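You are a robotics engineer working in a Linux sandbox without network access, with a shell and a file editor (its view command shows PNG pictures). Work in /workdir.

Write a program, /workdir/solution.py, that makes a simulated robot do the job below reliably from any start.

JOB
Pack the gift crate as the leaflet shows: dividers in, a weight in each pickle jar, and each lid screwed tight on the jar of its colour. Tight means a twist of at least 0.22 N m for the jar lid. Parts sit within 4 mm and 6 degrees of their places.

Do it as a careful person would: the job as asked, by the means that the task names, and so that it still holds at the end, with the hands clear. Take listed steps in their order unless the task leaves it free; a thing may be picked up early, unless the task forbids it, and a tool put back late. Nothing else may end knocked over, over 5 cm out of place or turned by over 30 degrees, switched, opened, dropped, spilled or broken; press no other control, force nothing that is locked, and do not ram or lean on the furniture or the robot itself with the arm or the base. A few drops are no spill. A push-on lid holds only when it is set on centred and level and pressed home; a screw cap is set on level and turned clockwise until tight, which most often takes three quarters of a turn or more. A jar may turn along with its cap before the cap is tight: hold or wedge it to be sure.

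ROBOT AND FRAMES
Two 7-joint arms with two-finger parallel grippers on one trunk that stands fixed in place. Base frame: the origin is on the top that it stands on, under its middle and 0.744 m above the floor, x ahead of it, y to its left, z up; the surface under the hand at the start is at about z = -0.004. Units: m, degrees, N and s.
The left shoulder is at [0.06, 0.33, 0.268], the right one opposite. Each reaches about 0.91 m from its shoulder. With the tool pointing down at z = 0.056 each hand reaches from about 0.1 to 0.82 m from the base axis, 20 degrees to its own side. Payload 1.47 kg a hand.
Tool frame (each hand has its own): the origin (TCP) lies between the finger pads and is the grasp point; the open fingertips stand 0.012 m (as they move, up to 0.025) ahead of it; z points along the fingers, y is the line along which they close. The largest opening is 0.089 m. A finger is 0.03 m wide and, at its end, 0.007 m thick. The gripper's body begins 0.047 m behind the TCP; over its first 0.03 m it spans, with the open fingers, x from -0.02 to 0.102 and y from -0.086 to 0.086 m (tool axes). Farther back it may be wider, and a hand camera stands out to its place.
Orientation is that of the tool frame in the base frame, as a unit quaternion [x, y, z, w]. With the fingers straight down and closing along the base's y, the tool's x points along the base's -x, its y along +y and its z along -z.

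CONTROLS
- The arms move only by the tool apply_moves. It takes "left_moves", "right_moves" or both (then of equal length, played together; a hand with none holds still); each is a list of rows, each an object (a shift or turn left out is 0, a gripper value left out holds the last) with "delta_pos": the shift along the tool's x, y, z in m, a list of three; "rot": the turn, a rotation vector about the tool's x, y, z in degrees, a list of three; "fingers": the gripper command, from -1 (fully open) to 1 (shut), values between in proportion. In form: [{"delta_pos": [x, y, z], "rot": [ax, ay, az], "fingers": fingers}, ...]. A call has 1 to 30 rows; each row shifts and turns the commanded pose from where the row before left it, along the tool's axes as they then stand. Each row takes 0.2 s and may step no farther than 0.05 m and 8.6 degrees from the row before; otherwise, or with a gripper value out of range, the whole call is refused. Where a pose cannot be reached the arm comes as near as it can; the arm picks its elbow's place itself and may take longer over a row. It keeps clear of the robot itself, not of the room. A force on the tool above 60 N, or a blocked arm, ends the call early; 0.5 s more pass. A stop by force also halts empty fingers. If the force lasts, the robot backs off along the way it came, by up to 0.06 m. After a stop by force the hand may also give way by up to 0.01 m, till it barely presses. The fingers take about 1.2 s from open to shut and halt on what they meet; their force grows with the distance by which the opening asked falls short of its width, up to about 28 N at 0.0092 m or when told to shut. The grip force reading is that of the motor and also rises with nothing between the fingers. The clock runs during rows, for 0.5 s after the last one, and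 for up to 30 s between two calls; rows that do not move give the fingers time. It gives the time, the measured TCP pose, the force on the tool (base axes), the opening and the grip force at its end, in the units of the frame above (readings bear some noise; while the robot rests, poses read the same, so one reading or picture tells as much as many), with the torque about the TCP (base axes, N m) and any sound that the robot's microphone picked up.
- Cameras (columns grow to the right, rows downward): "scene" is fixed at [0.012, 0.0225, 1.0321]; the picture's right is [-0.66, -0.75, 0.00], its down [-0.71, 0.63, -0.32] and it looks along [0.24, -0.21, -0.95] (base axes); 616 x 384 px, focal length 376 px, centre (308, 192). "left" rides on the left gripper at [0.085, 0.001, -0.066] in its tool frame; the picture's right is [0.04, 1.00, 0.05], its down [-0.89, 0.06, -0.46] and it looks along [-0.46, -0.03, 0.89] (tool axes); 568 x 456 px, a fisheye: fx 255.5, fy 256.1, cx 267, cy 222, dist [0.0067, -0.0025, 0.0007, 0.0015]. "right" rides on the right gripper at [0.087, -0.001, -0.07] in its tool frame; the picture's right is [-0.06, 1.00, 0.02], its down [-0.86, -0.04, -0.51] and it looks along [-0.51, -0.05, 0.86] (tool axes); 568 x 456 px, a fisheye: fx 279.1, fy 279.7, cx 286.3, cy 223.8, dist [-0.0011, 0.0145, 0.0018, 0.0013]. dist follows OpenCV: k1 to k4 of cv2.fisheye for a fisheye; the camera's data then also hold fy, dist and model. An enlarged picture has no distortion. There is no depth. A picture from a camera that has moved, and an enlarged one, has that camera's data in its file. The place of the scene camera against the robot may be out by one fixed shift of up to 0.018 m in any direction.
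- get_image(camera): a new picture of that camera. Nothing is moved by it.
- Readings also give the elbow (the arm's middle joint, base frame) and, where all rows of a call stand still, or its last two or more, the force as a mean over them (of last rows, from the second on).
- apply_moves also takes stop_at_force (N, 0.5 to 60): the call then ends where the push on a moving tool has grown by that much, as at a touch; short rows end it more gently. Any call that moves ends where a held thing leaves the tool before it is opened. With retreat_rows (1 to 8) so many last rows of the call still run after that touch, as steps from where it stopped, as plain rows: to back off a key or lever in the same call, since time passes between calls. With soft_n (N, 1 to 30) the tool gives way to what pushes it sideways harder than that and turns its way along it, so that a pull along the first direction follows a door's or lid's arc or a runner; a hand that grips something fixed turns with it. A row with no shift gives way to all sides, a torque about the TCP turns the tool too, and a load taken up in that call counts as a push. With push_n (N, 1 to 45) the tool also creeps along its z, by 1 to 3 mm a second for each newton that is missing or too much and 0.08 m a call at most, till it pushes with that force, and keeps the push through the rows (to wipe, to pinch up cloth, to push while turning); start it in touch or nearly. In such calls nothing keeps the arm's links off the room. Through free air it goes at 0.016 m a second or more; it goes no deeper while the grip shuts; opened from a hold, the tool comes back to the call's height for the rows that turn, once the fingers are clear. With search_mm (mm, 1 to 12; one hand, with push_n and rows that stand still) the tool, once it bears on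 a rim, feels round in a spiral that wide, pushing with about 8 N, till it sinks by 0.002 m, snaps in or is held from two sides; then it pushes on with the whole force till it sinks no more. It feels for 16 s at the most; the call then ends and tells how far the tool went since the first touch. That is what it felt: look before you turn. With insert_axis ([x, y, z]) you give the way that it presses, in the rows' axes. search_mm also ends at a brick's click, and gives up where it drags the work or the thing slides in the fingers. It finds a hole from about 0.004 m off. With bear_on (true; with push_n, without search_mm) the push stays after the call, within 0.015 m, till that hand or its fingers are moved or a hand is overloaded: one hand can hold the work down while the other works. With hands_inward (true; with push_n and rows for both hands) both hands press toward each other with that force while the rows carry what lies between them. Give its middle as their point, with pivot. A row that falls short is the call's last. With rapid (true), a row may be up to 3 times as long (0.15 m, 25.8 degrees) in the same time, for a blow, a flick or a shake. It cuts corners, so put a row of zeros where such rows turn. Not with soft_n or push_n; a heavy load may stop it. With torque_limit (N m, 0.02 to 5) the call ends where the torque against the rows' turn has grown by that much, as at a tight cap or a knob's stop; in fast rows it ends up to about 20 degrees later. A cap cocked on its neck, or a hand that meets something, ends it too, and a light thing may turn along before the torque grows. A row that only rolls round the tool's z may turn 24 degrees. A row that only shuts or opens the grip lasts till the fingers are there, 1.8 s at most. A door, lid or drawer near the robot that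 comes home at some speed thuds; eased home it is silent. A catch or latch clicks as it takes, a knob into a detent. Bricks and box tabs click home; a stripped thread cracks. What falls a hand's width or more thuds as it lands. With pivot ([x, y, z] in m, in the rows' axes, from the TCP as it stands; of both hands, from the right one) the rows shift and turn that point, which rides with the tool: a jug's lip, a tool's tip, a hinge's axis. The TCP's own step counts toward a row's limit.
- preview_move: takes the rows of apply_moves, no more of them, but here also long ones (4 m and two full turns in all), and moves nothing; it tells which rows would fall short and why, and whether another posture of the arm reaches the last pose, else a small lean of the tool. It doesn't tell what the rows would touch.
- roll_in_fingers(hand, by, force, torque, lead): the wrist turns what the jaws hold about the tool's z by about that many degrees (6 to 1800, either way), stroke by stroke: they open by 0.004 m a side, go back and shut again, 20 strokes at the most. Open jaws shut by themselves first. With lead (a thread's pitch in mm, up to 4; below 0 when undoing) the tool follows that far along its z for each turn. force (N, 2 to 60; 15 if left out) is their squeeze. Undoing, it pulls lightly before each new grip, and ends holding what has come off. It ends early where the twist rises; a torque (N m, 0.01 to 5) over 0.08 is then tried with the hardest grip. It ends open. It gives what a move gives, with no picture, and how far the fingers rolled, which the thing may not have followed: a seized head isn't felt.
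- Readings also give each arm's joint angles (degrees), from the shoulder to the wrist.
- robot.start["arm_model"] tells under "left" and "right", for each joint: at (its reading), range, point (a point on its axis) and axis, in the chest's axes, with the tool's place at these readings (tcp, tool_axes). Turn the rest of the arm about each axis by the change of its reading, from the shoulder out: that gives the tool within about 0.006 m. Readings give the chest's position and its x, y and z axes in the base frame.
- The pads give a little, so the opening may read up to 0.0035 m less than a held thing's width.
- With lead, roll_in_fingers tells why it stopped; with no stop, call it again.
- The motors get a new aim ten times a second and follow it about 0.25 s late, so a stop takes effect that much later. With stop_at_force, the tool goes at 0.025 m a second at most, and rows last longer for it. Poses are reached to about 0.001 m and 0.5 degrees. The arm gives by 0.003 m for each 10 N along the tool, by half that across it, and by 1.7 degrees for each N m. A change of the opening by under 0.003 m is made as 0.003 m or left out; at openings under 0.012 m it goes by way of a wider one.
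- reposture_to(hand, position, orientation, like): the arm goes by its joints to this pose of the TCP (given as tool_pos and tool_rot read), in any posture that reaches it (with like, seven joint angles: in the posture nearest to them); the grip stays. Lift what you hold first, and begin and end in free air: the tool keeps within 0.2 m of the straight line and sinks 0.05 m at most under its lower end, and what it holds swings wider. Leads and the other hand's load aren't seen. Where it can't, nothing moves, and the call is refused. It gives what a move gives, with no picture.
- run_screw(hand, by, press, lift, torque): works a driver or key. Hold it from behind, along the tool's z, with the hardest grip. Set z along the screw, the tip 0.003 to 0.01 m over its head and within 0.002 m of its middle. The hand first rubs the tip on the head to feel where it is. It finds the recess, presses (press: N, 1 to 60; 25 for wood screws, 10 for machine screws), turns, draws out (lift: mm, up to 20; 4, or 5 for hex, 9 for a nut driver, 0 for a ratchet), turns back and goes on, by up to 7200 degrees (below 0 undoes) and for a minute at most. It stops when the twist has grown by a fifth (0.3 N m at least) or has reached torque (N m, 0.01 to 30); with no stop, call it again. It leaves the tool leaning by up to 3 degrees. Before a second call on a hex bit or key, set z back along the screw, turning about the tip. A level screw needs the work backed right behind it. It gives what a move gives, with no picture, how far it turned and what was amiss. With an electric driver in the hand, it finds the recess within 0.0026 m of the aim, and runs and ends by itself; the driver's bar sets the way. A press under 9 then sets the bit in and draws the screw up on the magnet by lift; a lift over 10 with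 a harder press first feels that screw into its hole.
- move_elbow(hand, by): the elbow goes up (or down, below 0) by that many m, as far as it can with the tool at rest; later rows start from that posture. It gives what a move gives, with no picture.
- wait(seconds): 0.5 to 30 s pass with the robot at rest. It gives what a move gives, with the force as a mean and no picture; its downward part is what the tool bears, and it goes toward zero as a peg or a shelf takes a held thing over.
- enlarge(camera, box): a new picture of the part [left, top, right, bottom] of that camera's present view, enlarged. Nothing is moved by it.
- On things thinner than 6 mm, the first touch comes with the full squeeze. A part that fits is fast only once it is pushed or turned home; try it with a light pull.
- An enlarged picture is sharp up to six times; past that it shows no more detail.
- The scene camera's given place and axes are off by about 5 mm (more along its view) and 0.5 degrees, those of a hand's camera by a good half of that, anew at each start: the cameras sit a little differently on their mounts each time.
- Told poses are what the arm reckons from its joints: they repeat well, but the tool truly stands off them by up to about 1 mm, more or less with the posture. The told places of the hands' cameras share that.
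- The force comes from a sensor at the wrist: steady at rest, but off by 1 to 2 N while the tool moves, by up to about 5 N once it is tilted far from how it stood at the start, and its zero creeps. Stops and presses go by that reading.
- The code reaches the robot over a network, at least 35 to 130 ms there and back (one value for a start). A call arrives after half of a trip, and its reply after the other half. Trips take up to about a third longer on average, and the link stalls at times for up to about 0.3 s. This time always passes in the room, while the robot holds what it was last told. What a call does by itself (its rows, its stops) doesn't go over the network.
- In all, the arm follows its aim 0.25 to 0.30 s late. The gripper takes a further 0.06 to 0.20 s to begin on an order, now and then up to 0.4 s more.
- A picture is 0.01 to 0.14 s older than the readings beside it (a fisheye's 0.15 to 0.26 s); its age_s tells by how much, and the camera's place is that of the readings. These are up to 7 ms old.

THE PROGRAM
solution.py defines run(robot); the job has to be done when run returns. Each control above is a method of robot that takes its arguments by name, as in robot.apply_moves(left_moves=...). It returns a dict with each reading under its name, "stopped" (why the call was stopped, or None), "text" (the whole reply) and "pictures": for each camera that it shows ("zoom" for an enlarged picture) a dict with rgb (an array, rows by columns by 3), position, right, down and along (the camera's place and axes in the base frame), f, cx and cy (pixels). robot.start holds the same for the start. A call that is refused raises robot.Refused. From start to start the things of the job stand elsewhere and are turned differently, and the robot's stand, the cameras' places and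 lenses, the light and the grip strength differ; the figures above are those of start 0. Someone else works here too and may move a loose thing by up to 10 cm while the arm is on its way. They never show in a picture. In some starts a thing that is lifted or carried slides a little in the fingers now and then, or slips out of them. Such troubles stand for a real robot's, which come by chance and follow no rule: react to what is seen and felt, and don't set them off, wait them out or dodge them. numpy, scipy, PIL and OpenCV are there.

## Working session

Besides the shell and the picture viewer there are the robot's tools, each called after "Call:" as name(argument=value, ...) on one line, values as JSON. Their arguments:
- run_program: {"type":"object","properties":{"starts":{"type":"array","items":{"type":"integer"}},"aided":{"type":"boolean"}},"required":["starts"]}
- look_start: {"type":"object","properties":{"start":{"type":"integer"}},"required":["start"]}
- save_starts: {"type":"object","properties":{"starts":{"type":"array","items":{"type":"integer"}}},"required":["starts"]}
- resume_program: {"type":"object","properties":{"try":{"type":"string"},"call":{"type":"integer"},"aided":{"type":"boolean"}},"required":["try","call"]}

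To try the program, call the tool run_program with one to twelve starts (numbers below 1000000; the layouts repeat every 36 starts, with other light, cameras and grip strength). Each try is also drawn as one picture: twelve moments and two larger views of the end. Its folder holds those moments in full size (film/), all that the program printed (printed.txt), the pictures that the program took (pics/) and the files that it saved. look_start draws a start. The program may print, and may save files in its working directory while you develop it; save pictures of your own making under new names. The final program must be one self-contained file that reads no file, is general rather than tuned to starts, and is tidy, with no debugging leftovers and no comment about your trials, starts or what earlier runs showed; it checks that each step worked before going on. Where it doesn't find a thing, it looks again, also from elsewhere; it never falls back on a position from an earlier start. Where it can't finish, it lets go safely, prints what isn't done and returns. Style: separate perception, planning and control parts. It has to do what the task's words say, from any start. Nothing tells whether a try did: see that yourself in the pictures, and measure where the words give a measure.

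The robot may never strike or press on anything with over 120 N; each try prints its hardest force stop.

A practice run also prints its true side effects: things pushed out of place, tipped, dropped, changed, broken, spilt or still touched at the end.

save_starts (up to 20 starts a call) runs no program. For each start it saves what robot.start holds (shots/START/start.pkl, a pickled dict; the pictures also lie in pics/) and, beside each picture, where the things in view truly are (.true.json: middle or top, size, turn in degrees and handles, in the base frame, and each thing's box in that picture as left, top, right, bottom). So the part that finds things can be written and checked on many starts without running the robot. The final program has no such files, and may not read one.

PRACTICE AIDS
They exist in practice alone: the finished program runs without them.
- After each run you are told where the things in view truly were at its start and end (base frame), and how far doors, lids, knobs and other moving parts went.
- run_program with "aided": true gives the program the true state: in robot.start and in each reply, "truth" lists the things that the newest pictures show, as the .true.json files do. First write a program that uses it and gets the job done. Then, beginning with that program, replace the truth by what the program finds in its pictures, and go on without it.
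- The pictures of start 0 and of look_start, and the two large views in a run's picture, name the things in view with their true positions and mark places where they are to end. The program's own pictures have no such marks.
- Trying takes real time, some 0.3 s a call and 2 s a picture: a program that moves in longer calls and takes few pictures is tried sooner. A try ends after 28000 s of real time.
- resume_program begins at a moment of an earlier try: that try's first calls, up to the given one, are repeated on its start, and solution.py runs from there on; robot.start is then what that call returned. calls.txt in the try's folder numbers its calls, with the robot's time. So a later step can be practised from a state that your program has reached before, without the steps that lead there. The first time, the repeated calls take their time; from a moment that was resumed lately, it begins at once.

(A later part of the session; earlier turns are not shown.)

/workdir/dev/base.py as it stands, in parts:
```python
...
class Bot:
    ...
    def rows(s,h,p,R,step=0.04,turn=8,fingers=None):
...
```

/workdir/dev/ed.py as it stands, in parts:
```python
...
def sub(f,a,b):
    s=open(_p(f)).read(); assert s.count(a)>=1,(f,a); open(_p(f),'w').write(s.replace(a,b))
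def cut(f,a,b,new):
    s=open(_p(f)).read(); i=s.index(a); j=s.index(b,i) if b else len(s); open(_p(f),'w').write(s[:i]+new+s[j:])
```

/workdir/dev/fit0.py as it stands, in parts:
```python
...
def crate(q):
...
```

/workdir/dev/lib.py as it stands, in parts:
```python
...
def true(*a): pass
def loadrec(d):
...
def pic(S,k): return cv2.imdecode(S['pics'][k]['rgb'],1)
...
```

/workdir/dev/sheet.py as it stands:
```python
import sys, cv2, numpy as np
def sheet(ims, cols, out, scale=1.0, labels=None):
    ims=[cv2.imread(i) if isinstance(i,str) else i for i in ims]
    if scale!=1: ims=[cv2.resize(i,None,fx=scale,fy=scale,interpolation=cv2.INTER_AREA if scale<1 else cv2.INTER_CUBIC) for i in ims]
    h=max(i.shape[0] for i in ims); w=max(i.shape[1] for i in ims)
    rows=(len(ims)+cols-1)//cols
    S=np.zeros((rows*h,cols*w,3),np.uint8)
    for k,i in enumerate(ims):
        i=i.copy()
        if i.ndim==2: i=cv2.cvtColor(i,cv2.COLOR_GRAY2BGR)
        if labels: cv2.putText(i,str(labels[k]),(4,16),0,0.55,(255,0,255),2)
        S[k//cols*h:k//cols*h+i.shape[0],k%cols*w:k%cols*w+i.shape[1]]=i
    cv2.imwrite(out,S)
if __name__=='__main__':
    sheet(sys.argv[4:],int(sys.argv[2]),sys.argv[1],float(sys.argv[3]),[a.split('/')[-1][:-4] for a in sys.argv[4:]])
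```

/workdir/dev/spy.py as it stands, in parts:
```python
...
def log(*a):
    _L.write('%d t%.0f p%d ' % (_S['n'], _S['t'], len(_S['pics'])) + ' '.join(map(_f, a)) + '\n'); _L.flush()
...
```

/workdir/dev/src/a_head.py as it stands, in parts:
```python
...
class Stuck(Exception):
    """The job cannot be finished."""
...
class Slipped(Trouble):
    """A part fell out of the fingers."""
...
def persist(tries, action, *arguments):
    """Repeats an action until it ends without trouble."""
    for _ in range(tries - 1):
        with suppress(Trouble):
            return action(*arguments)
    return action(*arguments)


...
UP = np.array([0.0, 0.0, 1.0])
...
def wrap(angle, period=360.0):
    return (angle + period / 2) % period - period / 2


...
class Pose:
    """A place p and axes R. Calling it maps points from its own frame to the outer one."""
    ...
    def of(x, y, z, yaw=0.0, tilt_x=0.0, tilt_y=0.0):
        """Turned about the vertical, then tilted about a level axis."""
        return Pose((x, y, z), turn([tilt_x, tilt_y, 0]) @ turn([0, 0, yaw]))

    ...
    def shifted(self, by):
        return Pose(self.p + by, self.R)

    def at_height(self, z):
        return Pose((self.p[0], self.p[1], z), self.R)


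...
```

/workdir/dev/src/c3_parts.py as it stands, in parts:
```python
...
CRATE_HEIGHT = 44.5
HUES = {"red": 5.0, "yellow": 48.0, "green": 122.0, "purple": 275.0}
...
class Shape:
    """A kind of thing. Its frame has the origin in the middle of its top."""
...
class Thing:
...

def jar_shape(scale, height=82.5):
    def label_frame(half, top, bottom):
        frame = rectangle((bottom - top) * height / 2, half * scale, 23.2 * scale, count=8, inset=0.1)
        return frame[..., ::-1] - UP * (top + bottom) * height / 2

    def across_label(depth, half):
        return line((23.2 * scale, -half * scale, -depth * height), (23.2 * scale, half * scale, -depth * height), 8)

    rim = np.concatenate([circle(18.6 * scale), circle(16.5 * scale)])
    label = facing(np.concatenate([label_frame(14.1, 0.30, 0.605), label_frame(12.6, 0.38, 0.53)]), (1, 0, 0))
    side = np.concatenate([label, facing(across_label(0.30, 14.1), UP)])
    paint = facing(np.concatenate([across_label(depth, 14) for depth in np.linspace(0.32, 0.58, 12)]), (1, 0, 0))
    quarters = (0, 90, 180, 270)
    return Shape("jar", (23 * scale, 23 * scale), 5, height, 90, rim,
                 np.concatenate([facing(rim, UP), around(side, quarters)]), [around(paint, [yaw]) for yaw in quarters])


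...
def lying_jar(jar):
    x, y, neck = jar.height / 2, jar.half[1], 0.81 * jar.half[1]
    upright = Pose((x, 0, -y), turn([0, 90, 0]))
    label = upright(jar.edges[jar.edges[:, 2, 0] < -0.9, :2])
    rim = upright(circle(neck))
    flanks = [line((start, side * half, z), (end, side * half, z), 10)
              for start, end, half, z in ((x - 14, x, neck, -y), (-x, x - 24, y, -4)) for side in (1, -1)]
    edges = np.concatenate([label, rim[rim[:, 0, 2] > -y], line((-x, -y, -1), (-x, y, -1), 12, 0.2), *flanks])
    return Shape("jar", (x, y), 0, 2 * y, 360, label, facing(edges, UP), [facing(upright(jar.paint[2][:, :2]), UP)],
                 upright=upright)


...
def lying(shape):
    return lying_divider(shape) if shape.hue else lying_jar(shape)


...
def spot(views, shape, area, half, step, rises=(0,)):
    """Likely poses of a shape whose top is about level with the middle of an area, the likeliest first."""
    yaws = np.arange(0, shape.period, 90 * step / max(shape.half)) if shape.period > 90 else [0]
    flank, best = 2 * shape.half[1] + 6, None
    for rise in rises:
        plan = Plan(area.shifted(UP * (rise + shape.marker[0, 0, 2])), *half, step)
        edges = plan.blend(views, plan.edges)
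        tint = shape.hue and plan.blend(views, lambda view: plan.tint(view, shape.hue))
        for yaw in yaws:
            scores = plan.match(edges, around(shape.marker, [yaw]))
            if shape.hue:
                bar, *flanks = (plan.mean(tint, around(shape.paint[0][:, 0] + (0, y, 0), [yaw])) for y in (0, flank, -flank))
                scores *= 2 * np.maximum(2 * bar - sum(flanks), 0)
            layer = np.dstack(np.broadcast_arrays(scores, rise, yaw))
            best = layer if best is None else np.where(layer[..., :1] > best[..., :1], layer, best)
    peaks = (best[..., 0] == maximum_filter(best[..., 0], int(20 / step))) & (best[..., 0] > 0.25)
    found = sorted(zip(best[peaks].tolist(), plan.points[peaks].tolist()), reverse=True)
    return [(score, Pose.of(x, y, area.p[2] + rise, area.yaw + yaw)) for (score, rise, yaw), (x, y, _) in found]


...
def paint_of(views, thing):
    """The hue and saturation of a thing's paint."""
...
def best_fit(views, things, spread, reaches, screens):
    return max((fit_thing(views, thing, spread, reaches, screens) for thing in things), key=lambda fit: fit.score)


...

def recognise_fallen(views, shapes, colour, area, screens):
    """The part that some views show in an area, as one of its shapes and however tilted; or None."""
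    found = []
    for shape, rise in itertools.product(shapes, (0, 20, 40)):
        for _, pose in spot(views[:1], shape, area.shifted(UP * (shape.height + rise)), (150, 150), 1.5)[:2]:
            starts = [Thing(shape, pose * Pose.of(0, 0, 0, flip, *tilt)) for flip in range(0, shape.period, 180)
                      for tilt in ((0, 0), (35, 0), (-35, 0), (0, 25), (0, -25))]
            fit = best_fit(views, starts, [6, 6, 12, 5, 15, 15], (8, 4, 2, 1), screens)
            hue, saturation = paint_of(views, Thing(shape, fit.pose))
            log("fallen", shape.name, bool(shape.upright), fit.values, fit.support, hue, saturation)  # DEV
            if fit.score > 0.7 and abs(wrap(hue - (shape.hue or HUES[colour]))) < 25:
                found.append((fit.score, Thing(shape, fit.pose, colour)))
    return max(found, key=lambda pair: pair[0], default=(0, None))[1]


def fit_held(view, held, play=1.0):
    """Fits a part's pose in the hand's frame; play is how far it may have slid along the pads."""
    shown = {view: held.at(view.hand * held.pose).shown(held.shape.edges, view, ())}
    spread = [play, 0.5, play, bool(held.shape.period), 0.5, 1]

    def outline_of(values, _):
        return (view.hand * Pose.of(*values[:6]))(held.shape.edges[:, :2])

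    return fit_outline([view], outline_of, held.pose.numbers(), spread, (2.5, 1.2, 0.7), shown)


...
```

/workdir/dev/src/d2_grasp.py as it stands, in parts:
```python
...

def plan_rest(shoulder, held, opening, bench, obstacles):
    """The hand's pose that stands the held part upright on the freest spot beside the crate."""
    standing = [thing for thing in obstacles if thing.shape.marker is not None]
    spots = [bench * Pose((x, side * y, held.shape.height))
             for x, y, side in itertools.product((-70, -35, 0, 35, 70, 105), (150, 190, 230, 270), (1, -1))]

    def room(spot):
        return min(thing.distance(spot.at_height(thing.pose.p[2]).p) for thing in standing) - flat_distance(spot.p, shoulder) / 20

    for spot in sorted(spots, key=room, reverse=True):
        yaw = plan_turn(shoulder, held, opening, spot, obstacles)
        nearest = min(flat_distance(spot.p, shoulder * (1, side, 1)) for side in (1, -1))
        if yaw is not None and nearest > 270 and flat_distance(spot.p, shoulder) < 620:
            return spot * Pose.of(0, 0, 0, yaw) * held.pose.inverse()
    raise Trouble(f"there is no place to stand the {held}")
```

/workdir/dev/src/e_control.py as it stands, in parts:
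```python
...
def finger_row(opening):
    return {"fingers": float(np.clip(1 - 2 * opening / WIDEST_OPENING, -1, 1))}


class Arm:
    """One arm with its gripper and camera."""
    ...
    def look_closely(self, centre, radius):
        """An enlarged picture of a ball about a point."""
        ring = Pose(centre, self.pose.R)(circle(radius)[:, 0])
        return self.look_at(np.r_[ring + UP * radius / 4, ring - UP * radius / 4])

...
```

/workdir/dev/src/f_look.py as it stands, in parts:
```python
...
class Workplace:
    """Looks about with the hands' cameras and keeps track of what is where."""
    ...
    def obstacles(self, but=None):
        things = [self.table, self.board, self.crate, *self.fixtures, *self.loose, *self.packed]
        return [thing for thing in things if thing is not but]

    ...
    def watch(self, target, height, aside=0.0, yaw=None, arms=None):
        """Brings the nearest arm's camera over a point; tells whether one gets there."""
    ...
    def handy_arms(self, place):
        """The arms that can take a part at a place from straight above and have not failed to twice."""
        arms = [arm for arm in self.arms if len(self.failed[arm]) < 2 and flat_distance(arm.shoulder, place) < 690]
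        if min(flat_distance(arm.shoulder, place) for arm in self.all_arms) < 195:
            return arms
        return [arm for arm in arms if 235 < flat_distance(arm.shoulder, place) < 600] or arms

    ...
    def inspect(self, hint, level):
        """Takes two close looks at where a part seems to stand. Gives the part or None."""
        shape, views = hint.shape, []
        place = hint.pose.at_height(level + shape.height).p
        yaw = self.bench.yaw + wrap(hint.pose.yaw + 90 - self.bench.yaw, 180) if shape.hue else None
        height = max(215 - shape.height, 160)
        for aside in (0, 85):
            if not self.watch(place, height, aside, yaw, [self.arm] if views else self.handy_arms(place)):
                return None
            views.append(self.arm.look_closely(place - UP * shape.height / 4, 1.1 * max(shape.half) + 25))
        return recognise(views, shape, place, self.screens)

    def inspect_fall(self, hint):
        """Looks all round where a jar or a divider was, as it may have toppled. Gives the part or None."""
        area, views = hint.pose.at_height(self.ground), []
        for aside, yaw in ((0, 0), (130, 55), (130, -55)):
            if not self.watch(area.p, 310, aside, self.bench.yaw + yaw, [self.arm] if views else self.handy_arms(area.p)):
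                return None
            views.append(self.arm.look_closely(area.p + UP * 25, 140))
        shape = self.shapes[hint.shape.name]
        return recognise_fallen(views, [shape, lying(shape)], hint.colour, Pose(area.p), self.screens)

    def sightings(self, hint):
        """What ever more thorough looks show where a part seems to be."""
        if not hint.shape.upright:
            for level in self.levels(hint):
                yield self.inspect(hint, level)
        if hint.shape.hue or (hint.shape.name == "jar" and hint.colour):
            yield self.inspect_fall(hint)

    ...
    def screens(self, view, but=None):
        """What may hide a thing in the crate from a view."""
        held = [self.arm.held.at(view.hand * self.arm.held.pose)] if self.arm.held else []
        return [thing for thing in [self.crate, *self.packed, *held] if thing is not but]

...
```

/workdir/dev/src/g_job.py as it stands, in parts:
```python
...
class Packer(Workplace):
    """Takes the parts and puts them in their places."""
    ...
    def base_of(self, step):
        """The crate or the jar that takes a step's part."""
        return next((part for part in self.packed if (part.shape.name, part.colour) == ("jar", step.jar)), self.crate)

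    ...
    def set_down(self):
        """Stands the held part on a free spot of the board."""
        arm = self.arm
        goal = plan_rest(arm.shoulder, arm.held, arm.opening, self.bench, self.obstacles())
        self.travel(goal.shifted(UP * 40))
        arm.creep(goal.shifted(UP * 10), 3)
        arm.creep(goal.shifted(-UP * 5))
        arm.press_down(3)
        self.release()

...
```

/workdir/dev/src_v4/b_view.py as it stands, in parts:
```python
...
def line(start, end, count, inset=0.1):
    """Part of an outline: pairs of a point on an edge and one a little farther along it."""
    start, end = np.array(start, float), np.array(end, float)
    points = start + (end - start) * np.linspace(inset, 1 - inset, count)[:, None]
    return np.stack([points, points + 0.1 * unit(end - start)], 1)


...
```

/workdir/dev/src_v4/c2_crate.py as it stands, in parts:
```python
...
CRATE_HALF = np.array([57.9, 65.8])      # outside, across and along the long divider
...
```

Call:
resume_program(try="023_start150", call=144)

```text
start 150: the program ran to its end; ended at 720 s after 241 calls; force stops 0; side effects: crate long is still touched; picture: runs/025_start150/film.png
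truly, at the start (base frame, m): long divider middle [0.471, 0.006, 0.031], turned 89.0 degrees; short divider middle [0.446, 0.03, 0.031], turned -85.0 degrees; lime pickle jar middle [0.393, 0.161, 0.05], turned -36.0 degrees; pickle weight middle [0.267, 0.249, 0.018], turned 37.0 degrees; mango pickle jar middle [0.248, 0.161, 0.05], turned -91.0 degrees; pickle weight middle [0.208, -0.148, 0.018], turned 44.0 degrees; chilli pickle jar middle [0.36, -0.145, 0.05], turned -18.0 degrees; pickle weight middle [0.489, 0.306, 0.018], turned -24.0 degrees; garlic pickle jar middle [0.279, -0.199, 0.05], turned 8.0 degrees; pickle weight middle [0.226, -0.344, 0.018], turned 160.0 degrees; jar lid middle [0.481, -0.346, 0.012], turned -69.0 degrees; jar lid middle [0.352, -0.228, 0.015], turned -172.0 degrees; jar lid middle [0.292, 0.365, 0.015], turned -155.0 degrees; jar lid middle [0.481, 0.382, 0.011], turned 168.0 degrees; pickle crate leaflet middle [0.615, -0.022, 0.129], turned -91.0 degrees; gift crate middle [0.324, 0.009, 0.03], turned -91.0 degrees
truly, at the end (base frame, m): long divider middle [0.313, 0.632, 0.24], turned -130.0 degrees; short divider middle [0.446, 0.03, 0.031], turned -85.0 degrees; lime pickle jar middle [0.393, 0.161, 0.05], turned -36.0 degrees; pickle weight middle [0.267, 0.249, 0.018], turned 37.0 degrees; mango pickle jar middle [0.248, 0.161, 0.05], turned -91.0 degrees; pickle weight middle [0.208, -0.148, 0.018], turned 44.0 degrees; chilli pickle jar middle [0.36, -0.145, 0.05], turned -18.0 degrees; pickle weight middle [0.489, 0.306, 0.018], turned -24.0 degrees; garlic pickle jar middle [0.279, -0.199, 0.05], turned 8.0 degrees; pickle weight middle [0.226, -0.344, 0.018], turned 160.0 degrees; jar lid middle [0.481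, -0.346, 0.012], turned -69.0 degrees; jar lid middle [0.352, -0.228, 0.015], turned -172.0 degrees; jar lid middle [0.292, 0.365, 0.015], turned -155.0 degrees; jar lid middle [0.481, 0.382, 0.011], turned 168.0 degrees; checked napkin middle [0.3, 0.607, 0.01], its own corners [[0.345, 0.661, -0.003], [0.379, 0.559, 0.023], [0.289, 0.452, -0.003], [0.196, 0.704, -0.003]], 39% lying open; striped towel middle [0.273, -0.524, 0.019], its own corners [[0.269, -0.467, -0.001], [0.169, -0.602, -0.001], [0.378, -0.605, -0.001], [0.239, -0.458, 0.046]], 24% lying open
GAVE UP no loose long divider was found
```

```bash
cd /workdir; dev/lg 025_start150 '^[0-9]+ t[0-9]+ p[0-9]+ [a-zA-Z]' 190 | grep -vE "crate " | head -40
```

```text
144 p0 STEP long divider
151 p2 recognise long divider [390.4 1.81 53.0 82.8 0.00 0.00 0.98] [0.48 0.42] 34.60 0.64
161 p5 fallen long divider False [396.8 11.4 58.7 88.2 -7.06 41.7 1.00] [0.63 0.39 0.62] 35.68 0.63
161 p5 fallen long divider False [386.0 14.7 56.8 173.2 -7.76 -31.3 1.01] [0.60 0.27 0.20] 31.73 0.52
161 p5 fallen long divider False [391.5 8.11 67.3 87.9 2.79 18.3 1.00] [0.72 0.33 0.35] 36.16 0.52
161 p5 fallen long divider False [379.2 14.6 70.9 176.1 -5.16 -24.4 0.99] [0.53 0.25 0.24] 33.45 0.54
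161 p5 fallen long divider False [388.9 5.57 92.6 -2.77 2.89 29.7 1.00] [0.57 0.20 0.16] 34.97 0.48
161 p5 fallen long divider False [331.1 -13.6 107.7 88.9 0.75 26.1 1.00] [0.56 0.44 0.48] 36.82 0.58
161 p5 fallen long divider True [349.1 9.50 11.6 -90.2 0.00 0.00 1.00] [0.00 0.00 0.00] 32.73 0.54
161 p5 fallen long divider True [338.6 9.50 11.6 89.2 0.00 0.00 1.00] [0.00 0.00 0.00] 35.36 0.52
161 p5 fallen long divider True [345.9 20.8 30.2 -91.5 21.0 -1.70 1.00] [0.38 0.81 0.87] 36.26 0.52
161 p5 fallen long divider True [343.1 21.1 29.6 -91.7 21.6 -1.38 1.00] [0.34 0.88 0.85] 34.04 0.53
161 p5 fallen long divider True [343.8 16.8 56.2 -92.2 -4.39 3.25 1.00] [0.41 0.47 0.55] 34.84 0.52
161 p5 fallen long divider True [343.4 1.63 48.4 88.7 -5.13 0.92 1.00] [0.84 0.28 0.42] 34.57 0.54
203 p18 hint lid 0.94 [351.9 -227.7 22.3 -1.65]
203 p18 hint lid 0.89 [292.4 365.3 18.3 -1.65]
203 p18 hint lid 0.89 [482.0 383.8 10.3 -1.65]
203 p18 hint lid 0.87 [480.5 -345.4 10.3 -1.65]
203 p18 hint weight 0.93 [225.5 -342.6 31.3 -1.65]
203 p18 hint weight 0.91 [487.3 304.2 31.3 -1.65]
203 p18 hint weight 0.85 [266.6 249.0 31.3 -1.65]
203 p18 hint weight 0.85 [207.1 -148.5 31.3 -1.65]
203 p18 hint short divider 0.99 [444.8 29.3 54.3 94.4]
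203 p18 hint long divider 0.37 [259.8 432.3 54.3 102.8]
203 p18 hint jar 0.80 [361.8 -143.9 90.3 -1.65]
203 p18 hint jar 0.72 [249.0 161.0 94.3 -1.65]
203 p18 hint jar 0.66 [277.7 -198.5 90.3 -1.65]
203 p18 hint jar 0.66 [393.1 161.3 90.3 -1.65]
213 p20 recognise long divider [204.2 492.7 54.4 132.3 0.00 0.00 1.00] [0.69 0.01] 66.63 0.11
222 p23 fallen long divider False [195.0 511.7 59.6 132.6 -15.7 -18.8 1.00] [0.53 0.05 0.40] 111.95 0.08
222 p23 fallen long divider False [182.1 525.5 61.6 133.0 4.51 2.41 1.00] [0.63 0.09 0.35] 110.15 0.07
222 p23 fallen long divider False [201.1 504.4 74.2 132.9 5.86 -6.21 1.00] [0.62 0.07 0.28] 108.97 0.08
222 p23 fallen long divider False [195.8 497.6 96.3 130.0 -60.9 64.7 1.00] [0.70 0.00 0.29] 193.68 0.38
264 p36 hint lid 0.94 [350.4 -227.6 22.3 -1.65]
264 p36 hint lid 0.90 [292.4 365.3 22.3 -1.65]
264 p36 hint lid 0.88 [480.5 383.9 14.3 -1.65]
264 p36 hint lid 0.85 [480.5 -345.4 10.3 -1.65]
264 p36 hint lid 0.59 [265.1 249.0 14.3 -1.65]
264 p36 hint lid 0.56 [252.6 181.9 14.3 -1.65]
264 p36 hint weight 0.92 [224.0 -342.5 31.3 -1.65]
```

```bash
cd /workdir; dev/lg 025_start150 . 230 265 | grep -vE "hint|fallen.*\[0\.[0-6]|[0-9]  $" | head -30; cd dev; python3 - <<'E'
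from lib import *
S=loadrec('025_start150')
sheet([pic(S,k) for k in (2,3,4)],3,'/tmp/o.png',0.7); print([pic(S,k).shape for k in (2,3,4)])
E
```

```text
270 p38 recognise long divider [561.3 -123.3 54.8 88.9 0.00 0.00 1.00] [0.50 0.64] 38.69 0.34
285 p43 recognise long divider [497.4 -123.7 54.2 88.5 0.00 0.00 1.01] [0.65 0.23] 46.42 0.29
302 p48 recognise long divider [155.6 524.8 54.5 150.0 0.00 0.00 1.00] [0.63 0.02] 82.14 0.10
359 p66 recognise long divider [530.2 -159.2 56.6 88.7 0.00 0.00 1.01] [0.39 0.67] 55.73 0.37
374 p71 recognise long divider [557.8 -165.5 54.5 88.9 0.00 0.00 1.00] [0.51 0.37] 38.62 0.33
385 p74 END real 817.30 cpu 128.11
[(568, 568, 3), (568, 568, 3), (568, 568, 3)]
```

View /tmp/o.png

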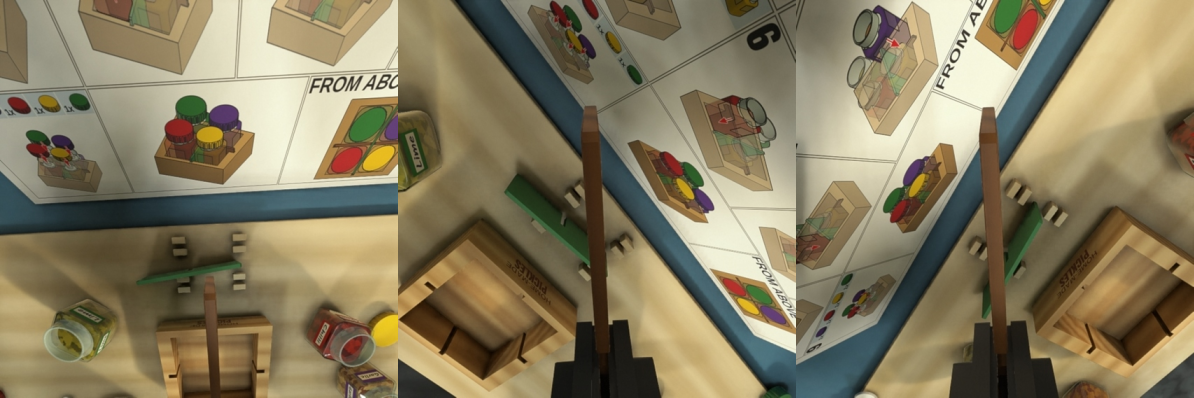

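```bash
cd /workdir/dev; sed -n 1,22p src/c2_crate.py; grep -n "crate" src/f_look.py src/g_job.py src/d2_grasp.py | grep -E "obstacles|screens|self.crate, \*"
```

```text
# ======================================================================== perception: the crate

# The parts come in one family of sizes. These are their measures where the crate is 100 mm wide
# inside; the true inner width is measured and scales them all.
CRATE_HALF = np.array([57.9, 65.8])      # outside, across and along the long divider
SLOT_END = np.array([54.2, 59.7])
SLOT_HALF = 2.3


def crate_outline():
    """The edges of the crate's rim at unit scale; y runs along the long divider."""
    parts = [rectangle(*CRATE_HALF, count=20)]
    for axis, side, flank in itertools.product((0, 1), (1, -1), (1, -1)):
        order = [0, 1, 2] if axis == 0 else [1, 0, 2]
        mouth = (50 * side, SLOT_HALF * flank, 0)
        parts.append(line(mouth, (50 * side, 50 * flank, 0), 12)[..., order])
        parts.append(line(mouth, (SLOT_END[axis] * side, SLOT_HALF * flank, 0), 3, 0.25)[..., order])
    return np.concatenate(parts)


CRATE_OUTLINE = crate_outline()

src/f_look.py:27:        things = [self.table, self.board, self.crate, *self.fixtures, *self.loose, *self.packed]
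src/f_look.py:170:        top = max(thing.pose.p[2] for thing in [self.crate, *self.packed] if thing.shape is not hint.shape)
src/f_look.py:230:        return [thing for thing in [self.crate, *self.packed, *held] if thing is not but]
src/f_look.py:234:        for thing in [self.crate, *self.packed]:
src/f_look.py:244:            fit = track_crate(views, self.crate, self.scale, lambda view: self.screens(view, self.crate))
```

```bash
cd /workdir/dev; export OMP_NUM_THREADS=1 OPENBLAS_NUM_THREADS=1; python3 - <<'E'
from ed import *
f='c3_parts.py'
sub(f,'''def jar_shape(''','''def crate_walls(crate):
    """The crate's floor and its four walls."""
    x, y = crate.shape.half
    inner = 50 * x / CRATE_HALF[0]
    boxes = [((x, y), (0, 0, 6 - CRATE_HEIGHT))]
    for side in (0.5, -0.5):
        boxes += [(((x - inner) / 2, y), (side * (x + inner), 0, 0)), ((x, (y - inner) / 2), (0, side * (y + inner), 0))]
    return [Thing(Shape("wall", half, 0, CRATE_HEIGHT + top[2]), crate.pose * Pose(top)) for half, top in boxes]


def jar_shape(''')
sub(f,"np.arange(0, shape.period, 90 * step / max(shape.half))","np.arange(0, 180, 90 * step / max(shape.half))")
sub(f,"((x - 14, x, neck, -y), (-x, x - 24, y, -4))","((x - 14, x, neck, -y), (-x, x - 24, y, -8))")
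sub(f,"line((-x, -y, -1), (-x, y, -1), 12, 0.2)","line((-x, -y, -4), (-x, y, -4), 8, 0.3)")
cut(f,'def recognise_fallen','def fit_held','''def recognise_fallen(views, shapes, colour, area, reach):
    """The best match for a part in an area, as one of its shapes and however tilted, with its score."""
    found = [(0, None)]
    for shape, rise in itertools.product(shapes, (0, 20, 40)):
        for _, pose in spot(views[:1], shape, area.shifted(UP * (shape.height + rise)), (reach, reach), 1.5)[:3]:
            starts = [Thing(shape, pose * Pose.of(0, 0, 0, flip, *tilt)) for flip in range(0, shape.period, 180)
                      for tilt in ((0, 0), (35, 0), (-35, 0), (0, 25), (0, -25))]
            fit = best_fit(views, starts, [6, 6, 12, 5, 15, 15], (8, 4, 2, 1), lambda view: ())
            part = Thing(shape, fit.pose, colour)
            off_hue = abs(wrap(paint_of(views, part)[0] - (shape.hue or HUES[colour])))
            found.append(((fit.score + fit.support.min()) / 2 - off_hue / 100, part))
    return max(found, key=lambda pair: pair[0])


''')
f='f_look.py'
sub(f,"[self.table, self.board, self.crate, *self.fixtures","[self.table, self.board, *crate_walls(self.crate), *self.fixtures")
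sub(f,"[self.crate, *self.packed, *held]","[*crate_walls(self.crate), *self.packed, *held]")
sub(f,"lambda view: self.screens(view, self.crate))","self.screens)")
cut(f,'    def inspect_fall','    def sightings','''    def inspect_fall(self, hint):
        """Looks round where a jar or a divider was, as it may have toppled; then closely. Gives the part or None."""
        shape, part = self.shapes[hint.shape.name], hint
        for height, reach in ((290, 150), (200, 1.1 * max(shape.half[0], shape.height / 2) + 20)):
            place, views = part.pose.at_height(self.ground).p, []
            for aside, yaw in ((0, 0), (0.42, 55), (0.42, -55)):
                arms = [self.arm] if views else self.handy_arms(place)
                if not self.watch(place + UP * 25, height, aside * height, self.bench.yaw + yaw, arms):
                    return None
                views.append(self.arm.look_closely(place + UP * 25, 0.8 * reach))
            score, part = recognise_fallen(views, [shape, lying(shape)], hint.colour, Pose(place), reach)
            log("fallen", score, part and (part, bool(part.shape.upright)) [1], part and part.pose, true(shape.name, place))  # DEV
            if score < 0.3:
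                return None
        return part if score > 0.6 else None

''')
f='d2_grasp.py'
sub(f,"bench, obstacles):","bench, standing, obstacles):")
sub(f,"    standing = [thing for thing in obstacles if thing.shape.marker is not None]\n","")
sub('g_job.py',"self.bench, self.obstacles())","self.bench, [self.crate, *self.loose], self.obstacles())")
E
cat > drop.py <<'E'


# ---- dev: emulated slips
import random
_D = {'k': None, 'n': {}, 'max': DROPS}
_play = Arm.play
def _dropplay(s, rows, **o):
    if s.held and not s.held.shape.upright and _D['k'] is not None and 'delta_pos' in rows[0]:
        _D['k'] -= 1
        if _D['k'] < 0:
            _D['k'] = None; i = random.randrange(len(rows) // 3, len(rows)); rows = [dict(r) for r in rows[:i + 3]]
            rows[i].update(finger_row(s.opening + 10))
            s.robot.apply_moves(**{f"{s.side}_moves": rows[:30]})
            s.reply = s.robot.apply_moves(**{f"{s.side}_moves": [finger_row(0)] * 3})
            part, s.held, s.aim = s.load, None, s.pose
            raise Slipped(part)
    return _play(s, rows, **o)
Arm.play = _dropplay
_take = Packer.take
def _droptake(s, step):
    _D['k'] = None; _take(s, step)
    _D['n'][step] = _D['n'].get(step, 0) + 1
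    if _D['n'][step] <= _D['max'].get(step.name, 0) and s.arm.pose.tilt < 20: _D['k'] = _D['k0'] = random.choices([0, 1, 2, 3], PHASES)[0]
Packer.take = _droptake
def _dropwork(s):
    s.todo = [step for step in s.todo if step.name in _D['max']]
    while s.todo:
        step = s.todo[0]; s.failed = {arm: [] for arm in s.all_arms}
        try:
            if step.jar and s.base_of(step) is s.crate: s.todo.pop(0); continue
            persist(8, s.place, step); log('DONE', step)
        except (Trouble, Stuck) as e:
            log('SKIP', step, e); s.todo.pop(0); print('SKIP', step, e)
Packer.work = _dropwork
_find = Workplace.survey
def _quick(s, widen=0):
    if widen == 0: _find(s, widen)
    else: raise Stuck('not found')
Workplace.survey = _quick
E
cat > d_div.py <<'E'

DROPS = {'long divider': 2, 'short divider': 2}; PHASES = [55, 35, 5, 5]
E
./build.sh d_div.py drop.py
```

```text
1824 ../solution.py
```

Call:
run_program(starts=[2,5,9,15,17,24], aided=true)

```text
start 2: the program ran to its end; ended at 822 s after 455 calls; force stops 0; side effects: crate long was dropped, not set down; picture: runs/026_start2/film.png
truly, at the start (base frame, m): long divider middle [0.508, 0.028, 0.03], turned 79.0 degrees; short divider middle [0.454, 0.048, 0.03], turned -125.0 degrees; lime pickle jar middle [0.248, 0.201, 0.049], turned 56.0 degrees; pickle weight middle [0.342, 0.201, 0.017], turned 147.0 degrees; mango pickle jar middle [0.211, -0.108, 0.049], turned -163.0 degrees; pickle weight middle [0.271, -0.17, 0.017], turned 55.0 degrees; chilli pickle jar middle [0.321, -0.093, 0.049], turned 56.0 degrees; pickle weight middle [0.402, 0.43, 0.017], turned -109.0 degrees; garlic pickle jar middle [0.431, 0.21, 0.049], turned -25.0 degrees;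 pickle weight middle [0.216, -0.259, 0.017], turned 142.0 degrees; jar lid middle [0.475, 0.39, 0.014], turned 118.0 degrees; jar lid middle [0.522, 0.261, 0.014], turned -160.0 degrees; jar lid middle [0.379, -0.154, 0.014], turned 171.0 degrees; jar lid middle [0.278, -0.274, 0.014], turned -13.0 degrees; gift crate middle [0.341, 0.067, 0.029], turned -100.0 degrees; pickle crate board middle [0.351, 0.066, 0.008], turned -100.0 degrees
truly, at the end (base frame, m): long divider middle [0.526, 0.029, 0.02], turned 81.0 degrees; short divider middle [0.343, 0.068, 0.036], turned 171.0 degrees; lime pickle jar middle [0.248, 0.201, 0.049], turned 56.0 degrees; pickle weight middle [0.342, 0.201, 0.017], turned 147.0 degrees; mango pickle jar middle [0.211, -0.108, 0.049], turned -163.0 degrees; pickle weight middle [0.271, -0.17, 0.017], turned 55.0 degrees; chilli pickle jar middle [0.321, -0.093, 0.049], turned 56.0 degrees; pickle weight middle [0.402, 0.43, 0.017], turned -109.0 degrees; garlic pickle jar middle [0.431, 0.21, 0.049], turned -25.0 degrees; pickle weight middle [0.216, -0.259, 0.017], turned 142.0 degrees; jar lid middle [0.475, 0.39, 0.014], turned 118.0 degrees; jar lid middle [0.522, 0.261, 0.014], turned -160.0 degrees; jar lid middle [0.379, -0.154, 0.014], turned 171.0 degrees; jar lid middle [0.278, -0.274, 0.014], turned -13.0 degrees; checked napkin middle [0.403, 0.663, 0.009], its own corners [[0.455, 0.709, -0.004], [0.474, 0.604, 0.022], [0.37, 0.511, -0.004], [0.314, 0.773, -0.003]], 39% lying open; striped towel middle [0.215, -0.454, 0.018], its own corners [[0.219, -0.396, -0.002], [0.101, -0.515, -0.002], [0.307, -0.548, -0.002], [0.191, -0.383, 0.045]], 24% lying open
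SKIP long divider not found
The crate is packed and all lids are tight.

start 5: the program ran to its end; ended at 1013 s after 482 calls; force stops 0; side effects: crate long was dropped, not set down; picture: runs/026_start5/film.png
truly, at the start (base frame, m): long divider middle [0.496, 0.025, 0.032], turned 94.0 degrees; short divider middle [0.457, 0.022, 0.032], turned 94.0 degrees; mango pickle jar middle [0.246, 0.192, 0.05], turned 97.0 degrees; pickle weight middle [0.302, 0.221, 0.019], turned 159.0 degrees; chilli pickle jar middle [0.253, -0.108, 0.05], turned 10.0 degrees; pickle weight middle [0.303, -0.191, 0.019], turned -101.0 degrees; lime pickle jar middle [0.372, -0.122, 0.05], turned -70.0 degrees; pickle weight middle [0.318, 0.315, 0.019], turned -64.0 degrees; garlic pickle jar middle [0.316, 0.159, 0.05], turned 125.0 degrees; pickle weight middle [0.299, -0.349, 0.019], turned -72.0 degrees; jar lid middle [0.522, -0.241, 0.016], turned 26.0 degrees; jar lid middle [0.452, 0.263, 0.016], turned 106.0 degrees; jar lid middle [0.388, 0.36, 0.016], turned 156.0 degrees; jar lid middle [0.373, -0.248, 0.016], turned 180.0 degrees; gift crate middle [0.35, 0.015, 0.031], turned -86.0 degrees; pickle crate board middle [0.359, 0.015, 0.01], turned -86.0 degrees
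truly, at the end (base frame, m): long divider middle [0.483, 0.024, 0.024], turned 91.0 degrees; short divider middle [0.433, 0.013, 0.019], turned 94.0 degrees; mango pickle jar middle [0.246, 0.192, 0.05], turned 97.0 degrees; pickle weight middle [0.302, 0.221, 0.019], turned 159.0 degrees; chilli pickle jar middle [0.252, -0.108, 0.05], turned 10.0 degrees; pickle weight middle [0.303, -0.191, 0.019], turned -101.0 degrees; lime pickle jar middle [0.372, -0.122, 0.05], turned -70.0 degrees; pickle weight middle [0.318, 0.315, 0.019], turned -64.0 degrees; garlic pickle jar middle [0.315, 0.159, 0.05], turned 125.0 degrees; pickle weight middle [0.299, -0.349, 0.019], turned -72.0 degrees; jar lid middle [0.522, -0.241, 0.016], turned 26.0 degrees; jar lid middle [0.452, 0.263, 0.016], turned 106.0 degrees; jar lid middle [0.388, 0.36, 0.016], turned 156.0 degrees; jar lid middle [0.373, -0.248, 0.016], turned 180.0 degrees; checked napkin middle [0.267, 0.607, 0.012], its own corners [[0.306, 0.665, -0.002], [0.351, 0.568, 0.025], [0.271, 0.452, -0.002], [0.154, 0.693, -0.001]], 39% lying open; striped towel middle [0.352, -0.521, 0.02], its own corners [[0.342, -0.465, 0.0], [0.256, -0.609, 0.001], [0.464, -0.591, 0.001], [0.312, -0.459, 0.047]], 24% lying open
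SKIP long divider there is no way to take the long divider
SKIP short divider there is no way to take the short divider
The crate is packed and all lids are tight.

start 9: the program ran to its end; ended at 896 s after 470 calls; force stops 0; side effects: none; picture: runs/026_start9/film.png
truly, at the start (base frame, m): long divider middle [0.422, 0.069, 0.033], turned 87.0 degrees; short divider middle [0.461, 0.075, 0.033], turned 84.0 degrees; mango pickle jar middle [0.446, -0.133, 0.051], turned 116.0 degrees; pickle weight middle [0.22, 0.282, 0.02], turned -171.0 degrees; garlic pickle jar middle [0.395, 0.199, 0.051], turned 151.0 degrees; pickle weight middle [0.285, -0.062, 0.02], turned 146.0 degrees; lime pickle jar middle [0.281, 0.177, 0.051], turned -157.0 degrees; pickle weight middle [0.468, 0.406, 0.02], turned 47.0 degrees; chilli pickle jar middle [0.236, -0.14, 0.051], turned -123.0 degrees; pickle weight middle [0.267, -0.276, 0.02], turned 60.0 degrees; jar lid middle [0.507, -0.273, 0.017], turned 115.0 degrees; jar lid middle [0.394, 0.449, 0.006], turned 77.0 degrees; jar lid middle [0.364, -0.265, 0.017], turned 122.0 degrees; jar lid middle [0.43, 0.329, 0.017], turned -40.0 degrees; pickle crate leaflet middle [0.619, 0.128, 0.132], turned -89.0 degrees; gift crate middle [0.33, 0.06, 0.032], turned -88.0 degrees
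truly, at the end (base frame, m): long divider middle [0.409, 0.066, 0.025], turned 92.0 degrees; short divider middle [0.329, 0.06, 0.039], turned -178.0 degrees; mango pickle jar middle [0.446, -0.133, 0.051], turned 116.0 degrees; pickle weight middle [0.22, 0.282, 0.02], turned -171.0 degrees; garlic pickle jar middle [0.395, 0.199, 0.051], turned 151.0 degrees; pickle weight middle [0.285, -0.062, 0.02], turned 146.0 degrees; lime pickle jar middle [0.281, 0.177, 0.051], turned -157.0 degrees; pickle weight middle [0.468, 0.406, 0.02], turned 47.0 degrees; chilli pickle jar middle [0.236, -0.14, 0.051], turned -123.0 degrees; pickle weight middle [0.267, -0.276, 0.02], turned 60.0 degrees; jar lid middle [0.507, -0.273, 0.017], turned 115.0 degrees; jar lid middle [0.394, 0.449, 0.006], turned 77.0 degrees; jar lid middle [0.364, -0.265, 0.017], turned 122.0 degrees; jar lid middle [0.43, 0.329, 0.017], turned -40.0 degrees; checked napkin middle [0.272, 0.656, 0.013], its own corners [[0.315, 0.712, 0.0], [0.354, 0.613, 0.026], [0.27, 0.5, 0.0], [0.164, 0.747, 0.0]], 39% lying open; striped towel middle [0.309, -0.475, 0.021], its own corners [[0.302, -0.419, 0.001], [0.209, -0.558, 0.002], [0.418, -0.55, 0.002], [0.272, -0.411, 0.048]], 24% lying open
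SKIP long divider there is no way to take the long divider
The crate is packed and all lids are tight.

start 15: the program ran to its end; ended at 921 s after 477 calls; force stops 0; side effects: none; picture: runs/026_start15/film.png
truly, at the start (base frame, m): long divider middle [0.473, -0.008, 0.03], turned 86.0 degrees; short divider middle [0.432, -0.005, 0.03], turned 86.0 degrees; chilli pickle jar middle [0.269, -0.117, 0.049], turned 155.0 degrees; pickle weight middle [0.227, 0.168, 0.016], turned -129.0 degrees; lime pickle jar middle [0.368, -0.125, 0.049], turned -11.0 degrees; pickle weight middle [0.196, -0.156, 0.016], turned -105.0 degrees; garlic pickle jar middle [0.405, 0.149, 0.049], turned 41.0 degrees; pickle weight middle [0.376, 0.269, 0.016], turned 105.0 degrees; mango pickle jar middle [0.281, 0.232, 0.049], turned 44.0 degrees; pickle weight middle [0.237, -0.361, 0.016], turned 60.0 degrees; jar lid middle [0.398, 0.366, 0.014], turned -174.0 degrees; jar lid middle [0.44, -0.318, 0.014], turned -13.0 degrees; jar lid middle [0.504, 0.285, 0.014], turned -134.0 degrees; jar lid middle [0.346, -0.222, 0.014], turned -154.0 degrees; gift crate middle [0.323, 0.003, 0.029], turned -94.0 degrees; pickle crate leaflet middle [0.608, -0.017, 0.127], turned -94.0 degrees
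truly, at the end (base frame, m): long divider middle [0.321, 0.002, 0.036], turned 86.0 degrees; short divider middle [0.408, -0.006, 0.017], turned 87.0 degrees; chilli pickle jar middle [0.269, -0.117, 0.049], turned 155.0 degrees; pickle weight middle [0.227, 0.168, 0.016], turned -129.0 degrees; lime pickle jar middle [0.368, -0.125, 0.049], turned -11.0 degrees; pickle weight middle [0.196, -0.156, 0.016], turned -105.0 degrees; garlic pickle jar middle [0.405, 0.149, 0.049], turned 41.0 degrees; pickle weight middle [0.376, 0.269, 0.016], turned 105.0 degrees; mango pickle jar middle [0.281, 0.232, 0.049], turned 44.0 degrees; pickle weight middle [0.237, -0.361, 0.016], turned 60.0 degrees; jar lid middle [0.398, 0.366, 0.014], turned -174.0 degrees; jar lid middle [0.44, -0.318, 0.014], turned -13.0 degrees; jar lid middle [0.504, 0.285, 0.014], turned -134.0 degrees; jar lid middle [0.346, -0.222, 0.014], turned -154.0 degrees; checked napkin middle [0.327, 0.602, 0.008], its own corners [[0.374, 0.653, -0.005], [0.404, 0.55, 0.021], [0.308, 0.447, -0.005], [0.228, 0.703, -0.004]], 39% lying open; striped towel middle [0.247, -0.527, 0.017], its own corners [[0.245, -0.47, -0.003], [0.139, -0.6, -0.003], [0.348, -0.613, -0.003], [0.216, -0.46, 0.044]], 24% lying open
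SKIP short divider there is no way to take the short divider
The crate is packed and all lids are tight.

start 17: the program ran to its end; ended at 1459 s after 937 calls; force stops 0; side effects: crate long was dropped, not set down; picture: runs/026_start17/film.png
truly, at the start (base frame, m): long divider middle [0.501, -0.135, 0.032], turned 87.0 degrees; short divider middle [0.472, -0.135, 0.032], turned 88.0 degrees; lime pickle jar middle [0.415, 0.046, 0.05], turned -75.0 degrees; pickle weight middle [0.261, 0.024, 0.018], turned -16.0 degrees; mango pickle jar middle [0.274, -0.276, 0.05], turned -143.0 degrees; pickle weight middle [0.297, -0.336, 0.018], turned 71.0 degrees; chilli pickle jar middle [0.33, 0.006, 0.05], turned -26.0 degrees; pickle weight middle [0.502, 0.207, 0.018], turned 141.0 degrees; garlic pickle jar middle [0.465, -0.288, 0.05], turned 39.0 degrees; pickle weight middle [0.265, -0.503, 0.018], turned 3.0 degrees; jar lid middle [0.329, 0.17, 0.015], turned -23.0 degrees; jar lid middle [0.501, -0.421, 0.015], turned 21.0 degrees; jar lid middle [0.337, -0.482, 0.015], turned -87.0 degrees; jar lid middle [0.503, 0.144, 0.015], turned -121.0 degrees; striped towel middle [0.302, -0.664, 0.018], its own corners [[0.299, -0.607, -0.002], [0.198, -0.741, -0.001], [0.407, -0.746, -0.001], [0.269, -0.598, 0.046]], 24% lying open; gift crate middle [0.357, -0.131, 0.031], turned -92.0 degrees
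truly, at the end (base frame, m): long divider middle [0.364, -0.113, 0.058], turned 86.0 degrees; short divider middle [0.296, 0.101, 0.032], turned 178.0 degrees; lime pickle jar middle [0.415, 0.047, 0.05], turned -75.0 degrees; pickle weight middle [0.262, 0.025, 0.018], turned -16.0 degrees; mango pickle jar middle [0.274, -0.276, 0.05], turned -143.0 degrees; pickle weight middle [0.297, -0.335, 0.018], turned 71.0 degrees; chilli pickle jar middle [0.33, 0.006, 0.05], turned -26.0 degrees; pickle weight middle [0.502, 0.207, 0.018], turned 141.0 degrees; garlic pickle jar middle [0.465, -0.288, 0.05], turned 39.0 degrees; pickle weight middle [0.265, -0.503, 0.018], turned 3.0 degrees; jar lid middle [0.329, 0.17, 0.015], turned -23.0 degrees; jar lid middle [0.501, -0.421, 0.015], turned 21.0 degrees; jar lid middle [0.337, -0.481, 0.015], turned -87.0 degrees; jar lid middle [0.503, 0.145, 0.015], turned -121.0 degrees; striped towel middle [0.302, -0.664, 0.018], its own corners [[0.299, -0.607, -0.002], [0.198, -0.741, -0.001], [0.407, -0.746, -0.001], [0.269, -0.598, 0.046]], 24% lying open; checked napkin middle [0.338, 0.467, 0.01], its own corners [[0.384, 0.52, -0.003], [0.417, 0.419, 0.023], [0.326, 0.312, -0.003], [0.235, 0.565, -0.003]], 39% lying open
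SKIP short divider the short divider does not go into its place
The crate is packed and all lids are tight.

start 24: the program ran to its end; ended at 832 s after 427 calls; force stops 0; side effects: none; picture: runs/026_start24/film.png
truly, at the start (base frame, m): long divider middle [0.472, -0.134, 0.035], turned 82.0 degrees; short divider middle [0.45, -0.121, 0.035], turned 83.0 degrees; chilli pickle jar middle [0.247, 0.095, 0.053], turned -89.0 degrees; pickle weight middle [0.248, 0.012, 0.021], turned -37.0 degrees; lime pickle jar middle [0.395, 0.094, 0.053], turned -103.0 degrees; pickle weight middle [0.301, -0.31, 0.021], turned 153.0 degrees; garlic pickle jar middle [0.346, -0.253, 0.053], turned 94.0 degrees; pickle weight middle [0.351, 0.244, 0.021], turned -104.0 degrees; mango pickle jar middle [0.266, -0.23, 0.053], turned 142.0 degrees; pickle weight middle [0.271, -0.389, 0.021], turned -63.0 degrees; jar lid middle [0.478, 0.226, 0.019], turned 49.0 degrees; jar lid middle [0.479, 0.103, 0.019], turned 35.0 degrees; jar lid middle [0.413, -0.487, 0.019], turned -178.0 degrees; jar lid middle [0.28, -0.452, 0.019], turned -42.0 degrees; pickle crate leaflet middle [0.625, -0.142, 0.132], turned -97.0 degrees; gift crate middle [0.341, -0.108, 0.034], turned -97.0 degrees
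truly, at the end (base frame, m): long divider middle [0.369, -0.099, 0.042], turned -99.0 degrees; short divider middle [0.192, -0.176, 0.013], turned -129.0 degrees; chilli pickle jar middle [0.247, 0.095, 0.053], turned -89.0 degrees; pickle weight middle [0.248, 0.012, 0.021], turned -37.0 degrees; lime pickle jar middle [0.395, 0.094, 0.053], turned -103.0 degrees; pickle weight middle [0.301, -0.31, 0.021], turned 153.0 degrees; garlic pickle jar middle [0.346, -0.253, 0.053], turned 94.0 degrees; pickle weight middle [0.351, 0.244, 0.021], turned -104.0 degrees; mango pickle jar middle [0.266, -0.23, 0.053], turned 142.0 degrees; pickle weight middle [0.271, -0.389, 0.021], turned -63.0 degrees; jar lid middle [0.478, 0.226, 0.019], turned 49.0 degrees; jar lid middle [0.479, 0.103, 0.019], turned 35.0 degrees; jar lid middle [0.413, -0.487, 0.019], turned -178.0 degrees; jar lid middle [0.28, -0.452, 0.019], turned -42.0 degrees; striped towel middle [0.24, -0.634, 0.022], its own corners [[0.241, -0.577, 0.002], [0.129, -0.701, 0.002], [0.337, -0.724, 0.002], [0.212, -0.565, 0.049]], 24% lying open; checked napkin middle [0.374, 0.49, 0.013], its own corners [[0.424, 0.539, 0.0], [0.448, 0.435, 0.026], [0.348, 0.336, 0.0], [0.28, 0.596, 0.001]], 39% lying open
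SKIP long divider not found
SKIP short divider not found
The crate is packed and all lids are tight.
```

```bash
cd /workdir; cat > dev/fl <<'E'
#!/bin/sh
# fl NNN : compact story of falls
for d in /workdir/runs/$1*; do echo "== $(basename $d)"; grep -E "^[0-9]+ t[0-9]+ p[0-9]+ (fallen|TROUBLE|SLIP|DONE|SKIP|handover|drag|Traceback)" $d/log.txt | grep -vE "TROUBLE.*(slipped|not sit)" | sed -E 's/ t[0-9]+ p[0-9]+//; s/ divider//g; s/ the / /g; s/slipped out.*//; s/TROUBLE //; s/TRUE [a-z]+/|/; s/top [0-9]+ yaw [-0-9.]+ //; s/handover.*/HANDOVER/; s/ True / L /; s/ False / S /; s/fallen //; s/there is no way to take/noway/' | python3 -c "
import sys,re
last=[]
for l in sys.stdin:
    l=re.sub(r'\[[^]]*\]',lambda m:'['+' '.join('%.0f'%float(x) for x in m.group(0)[1:-1].split())+']',l.strip())[:110]
    k=l.split('|')[1] if '|' in l else l.split(' ',1)[1]
    if last.count(k)<(2 if '|' in l else 1) or 'SLIP' in l: print(l,end='; ')
    last=[] if 'SLIP' in l else last+[k]
print()"; done
E
chmod +x dev/fl; dev/fl 026
```

```text
== 026_start15
139 SLIP long; 167 0.76 L [411 15 57 -91 0 -2] | [411 14] tilt 88; 176 0.78 L [410 15 57 -91 0 1] | [411 14] tilt 88; 207 HANDOVER; 251 DONE long; 273 SLIP short; 289 0.64 L [455 -10 24 -94 0 0] | [455 -11] tilt 90; 298 0.77 L [455 -10 24 -94 0 2] | [455 -11] tilt 90; 328 fingers did not shut on short; 338 0.80 L [432 -6 24 -95 0 4] | [432 -7] tilt 90; 347 0.65 L [432 -6 24 -96 -0 3] | [432 -7] tilt 90; 361 SLIP short; 374 0.71 L [407 -5 18 -93 -2 -18] | [408 -6] tilt 69; 383 0.66 L [407 -5 18 -93 -1 -17] | [408 -6] tilt 69; 402 noway short; 475 SKIP short noway short; 
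== 026_start17
141 SLIP long; 178 SLIP long; 184 DONE long; 206 SLIP short; 221 0.73 L [494 -138 25 -92 1 1] | [494 -138] tilt 90; 230 0.85 L [494 -138 25 -92 0 1] | [494 -138] tilt 90; 262 HANDOVER; 334 short does not go into its place; 924 SKIP short short does not go into its place; 
== 026_start2
141 SLIP long; 157 0.89 L [523 30 22 -100 -5 -32] | [525 30] tilt 57; 166 0.90 L [523 30 22 -99 -5 -32] | [525 30] tilt 57; 184 noway long; 288 0.46 S [569 346 8 81 15 92] | [526 29] tilt 60; 297 0.48 S [569 330 27 81 3 12] | [526 29] tilt 60; 297 SKIP long not found; 319 SLIP short; 348 SLIP short; 376 0.38 S [237 84 85 170 -5 -25] | [238 83] tilt 30; 385 0.74 S [229 85 77 170 -5 -29] | [238 83] tilt 30; 453 DONE short; 
== 026_start24
140 SLIP long; 168 0.64 L [367 -99 43 82 21 -2] | [368 -98] tilt 90; 177 0.74 L [367 -99 43 82 21 -0] | [368 -98] tilt 90; 195 noway long; 316 SKIP long not found; 342 SLIP short; 370 0.91 L [191 -176 16 50 -0 0] | [192 -176] tilt 90; 376 left arm did not get to [100 -167 172]: fell short; 425 SKIP short not found; 
== 026_start5
141 SLIP long; 156 0.74 L [479 24 30 94 -2 25] | [478 24] tilt 68; 165 0.75 L [479 24 30 94 -2 24] | [478 24] tilt 68; 192 hand met something on its way to long; 212 noway long; 305 SKIP long noway long; 326 SLIP short; 341 0.80 L [433 13 20 94 2 -23] | [433 13] tilt 110; 350 0.81 L [432 13 19 94 2 -23] | [433 13] tilt 110; 368 noway short; 480 SKIP short noway short; 
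== 026_start9
142 SLIP long; 170 0.85 L [411 66 27 92 -1 42] | [409 66] tilt 50; 179 0.82 L [411 66 27 92 -1 42] | [409 66] tilt 50; 197 noway long; 319 SKIP long noway long; 342 SLIP short; 382 0.66 L [348 67 43 -173 0 -24] | [349 67] tilt 88; 391 0.69 L [348 67 43 -173 1 -24] | [349 67] tilt 88; 423 HANDOVER; 468 DONE short; 
```

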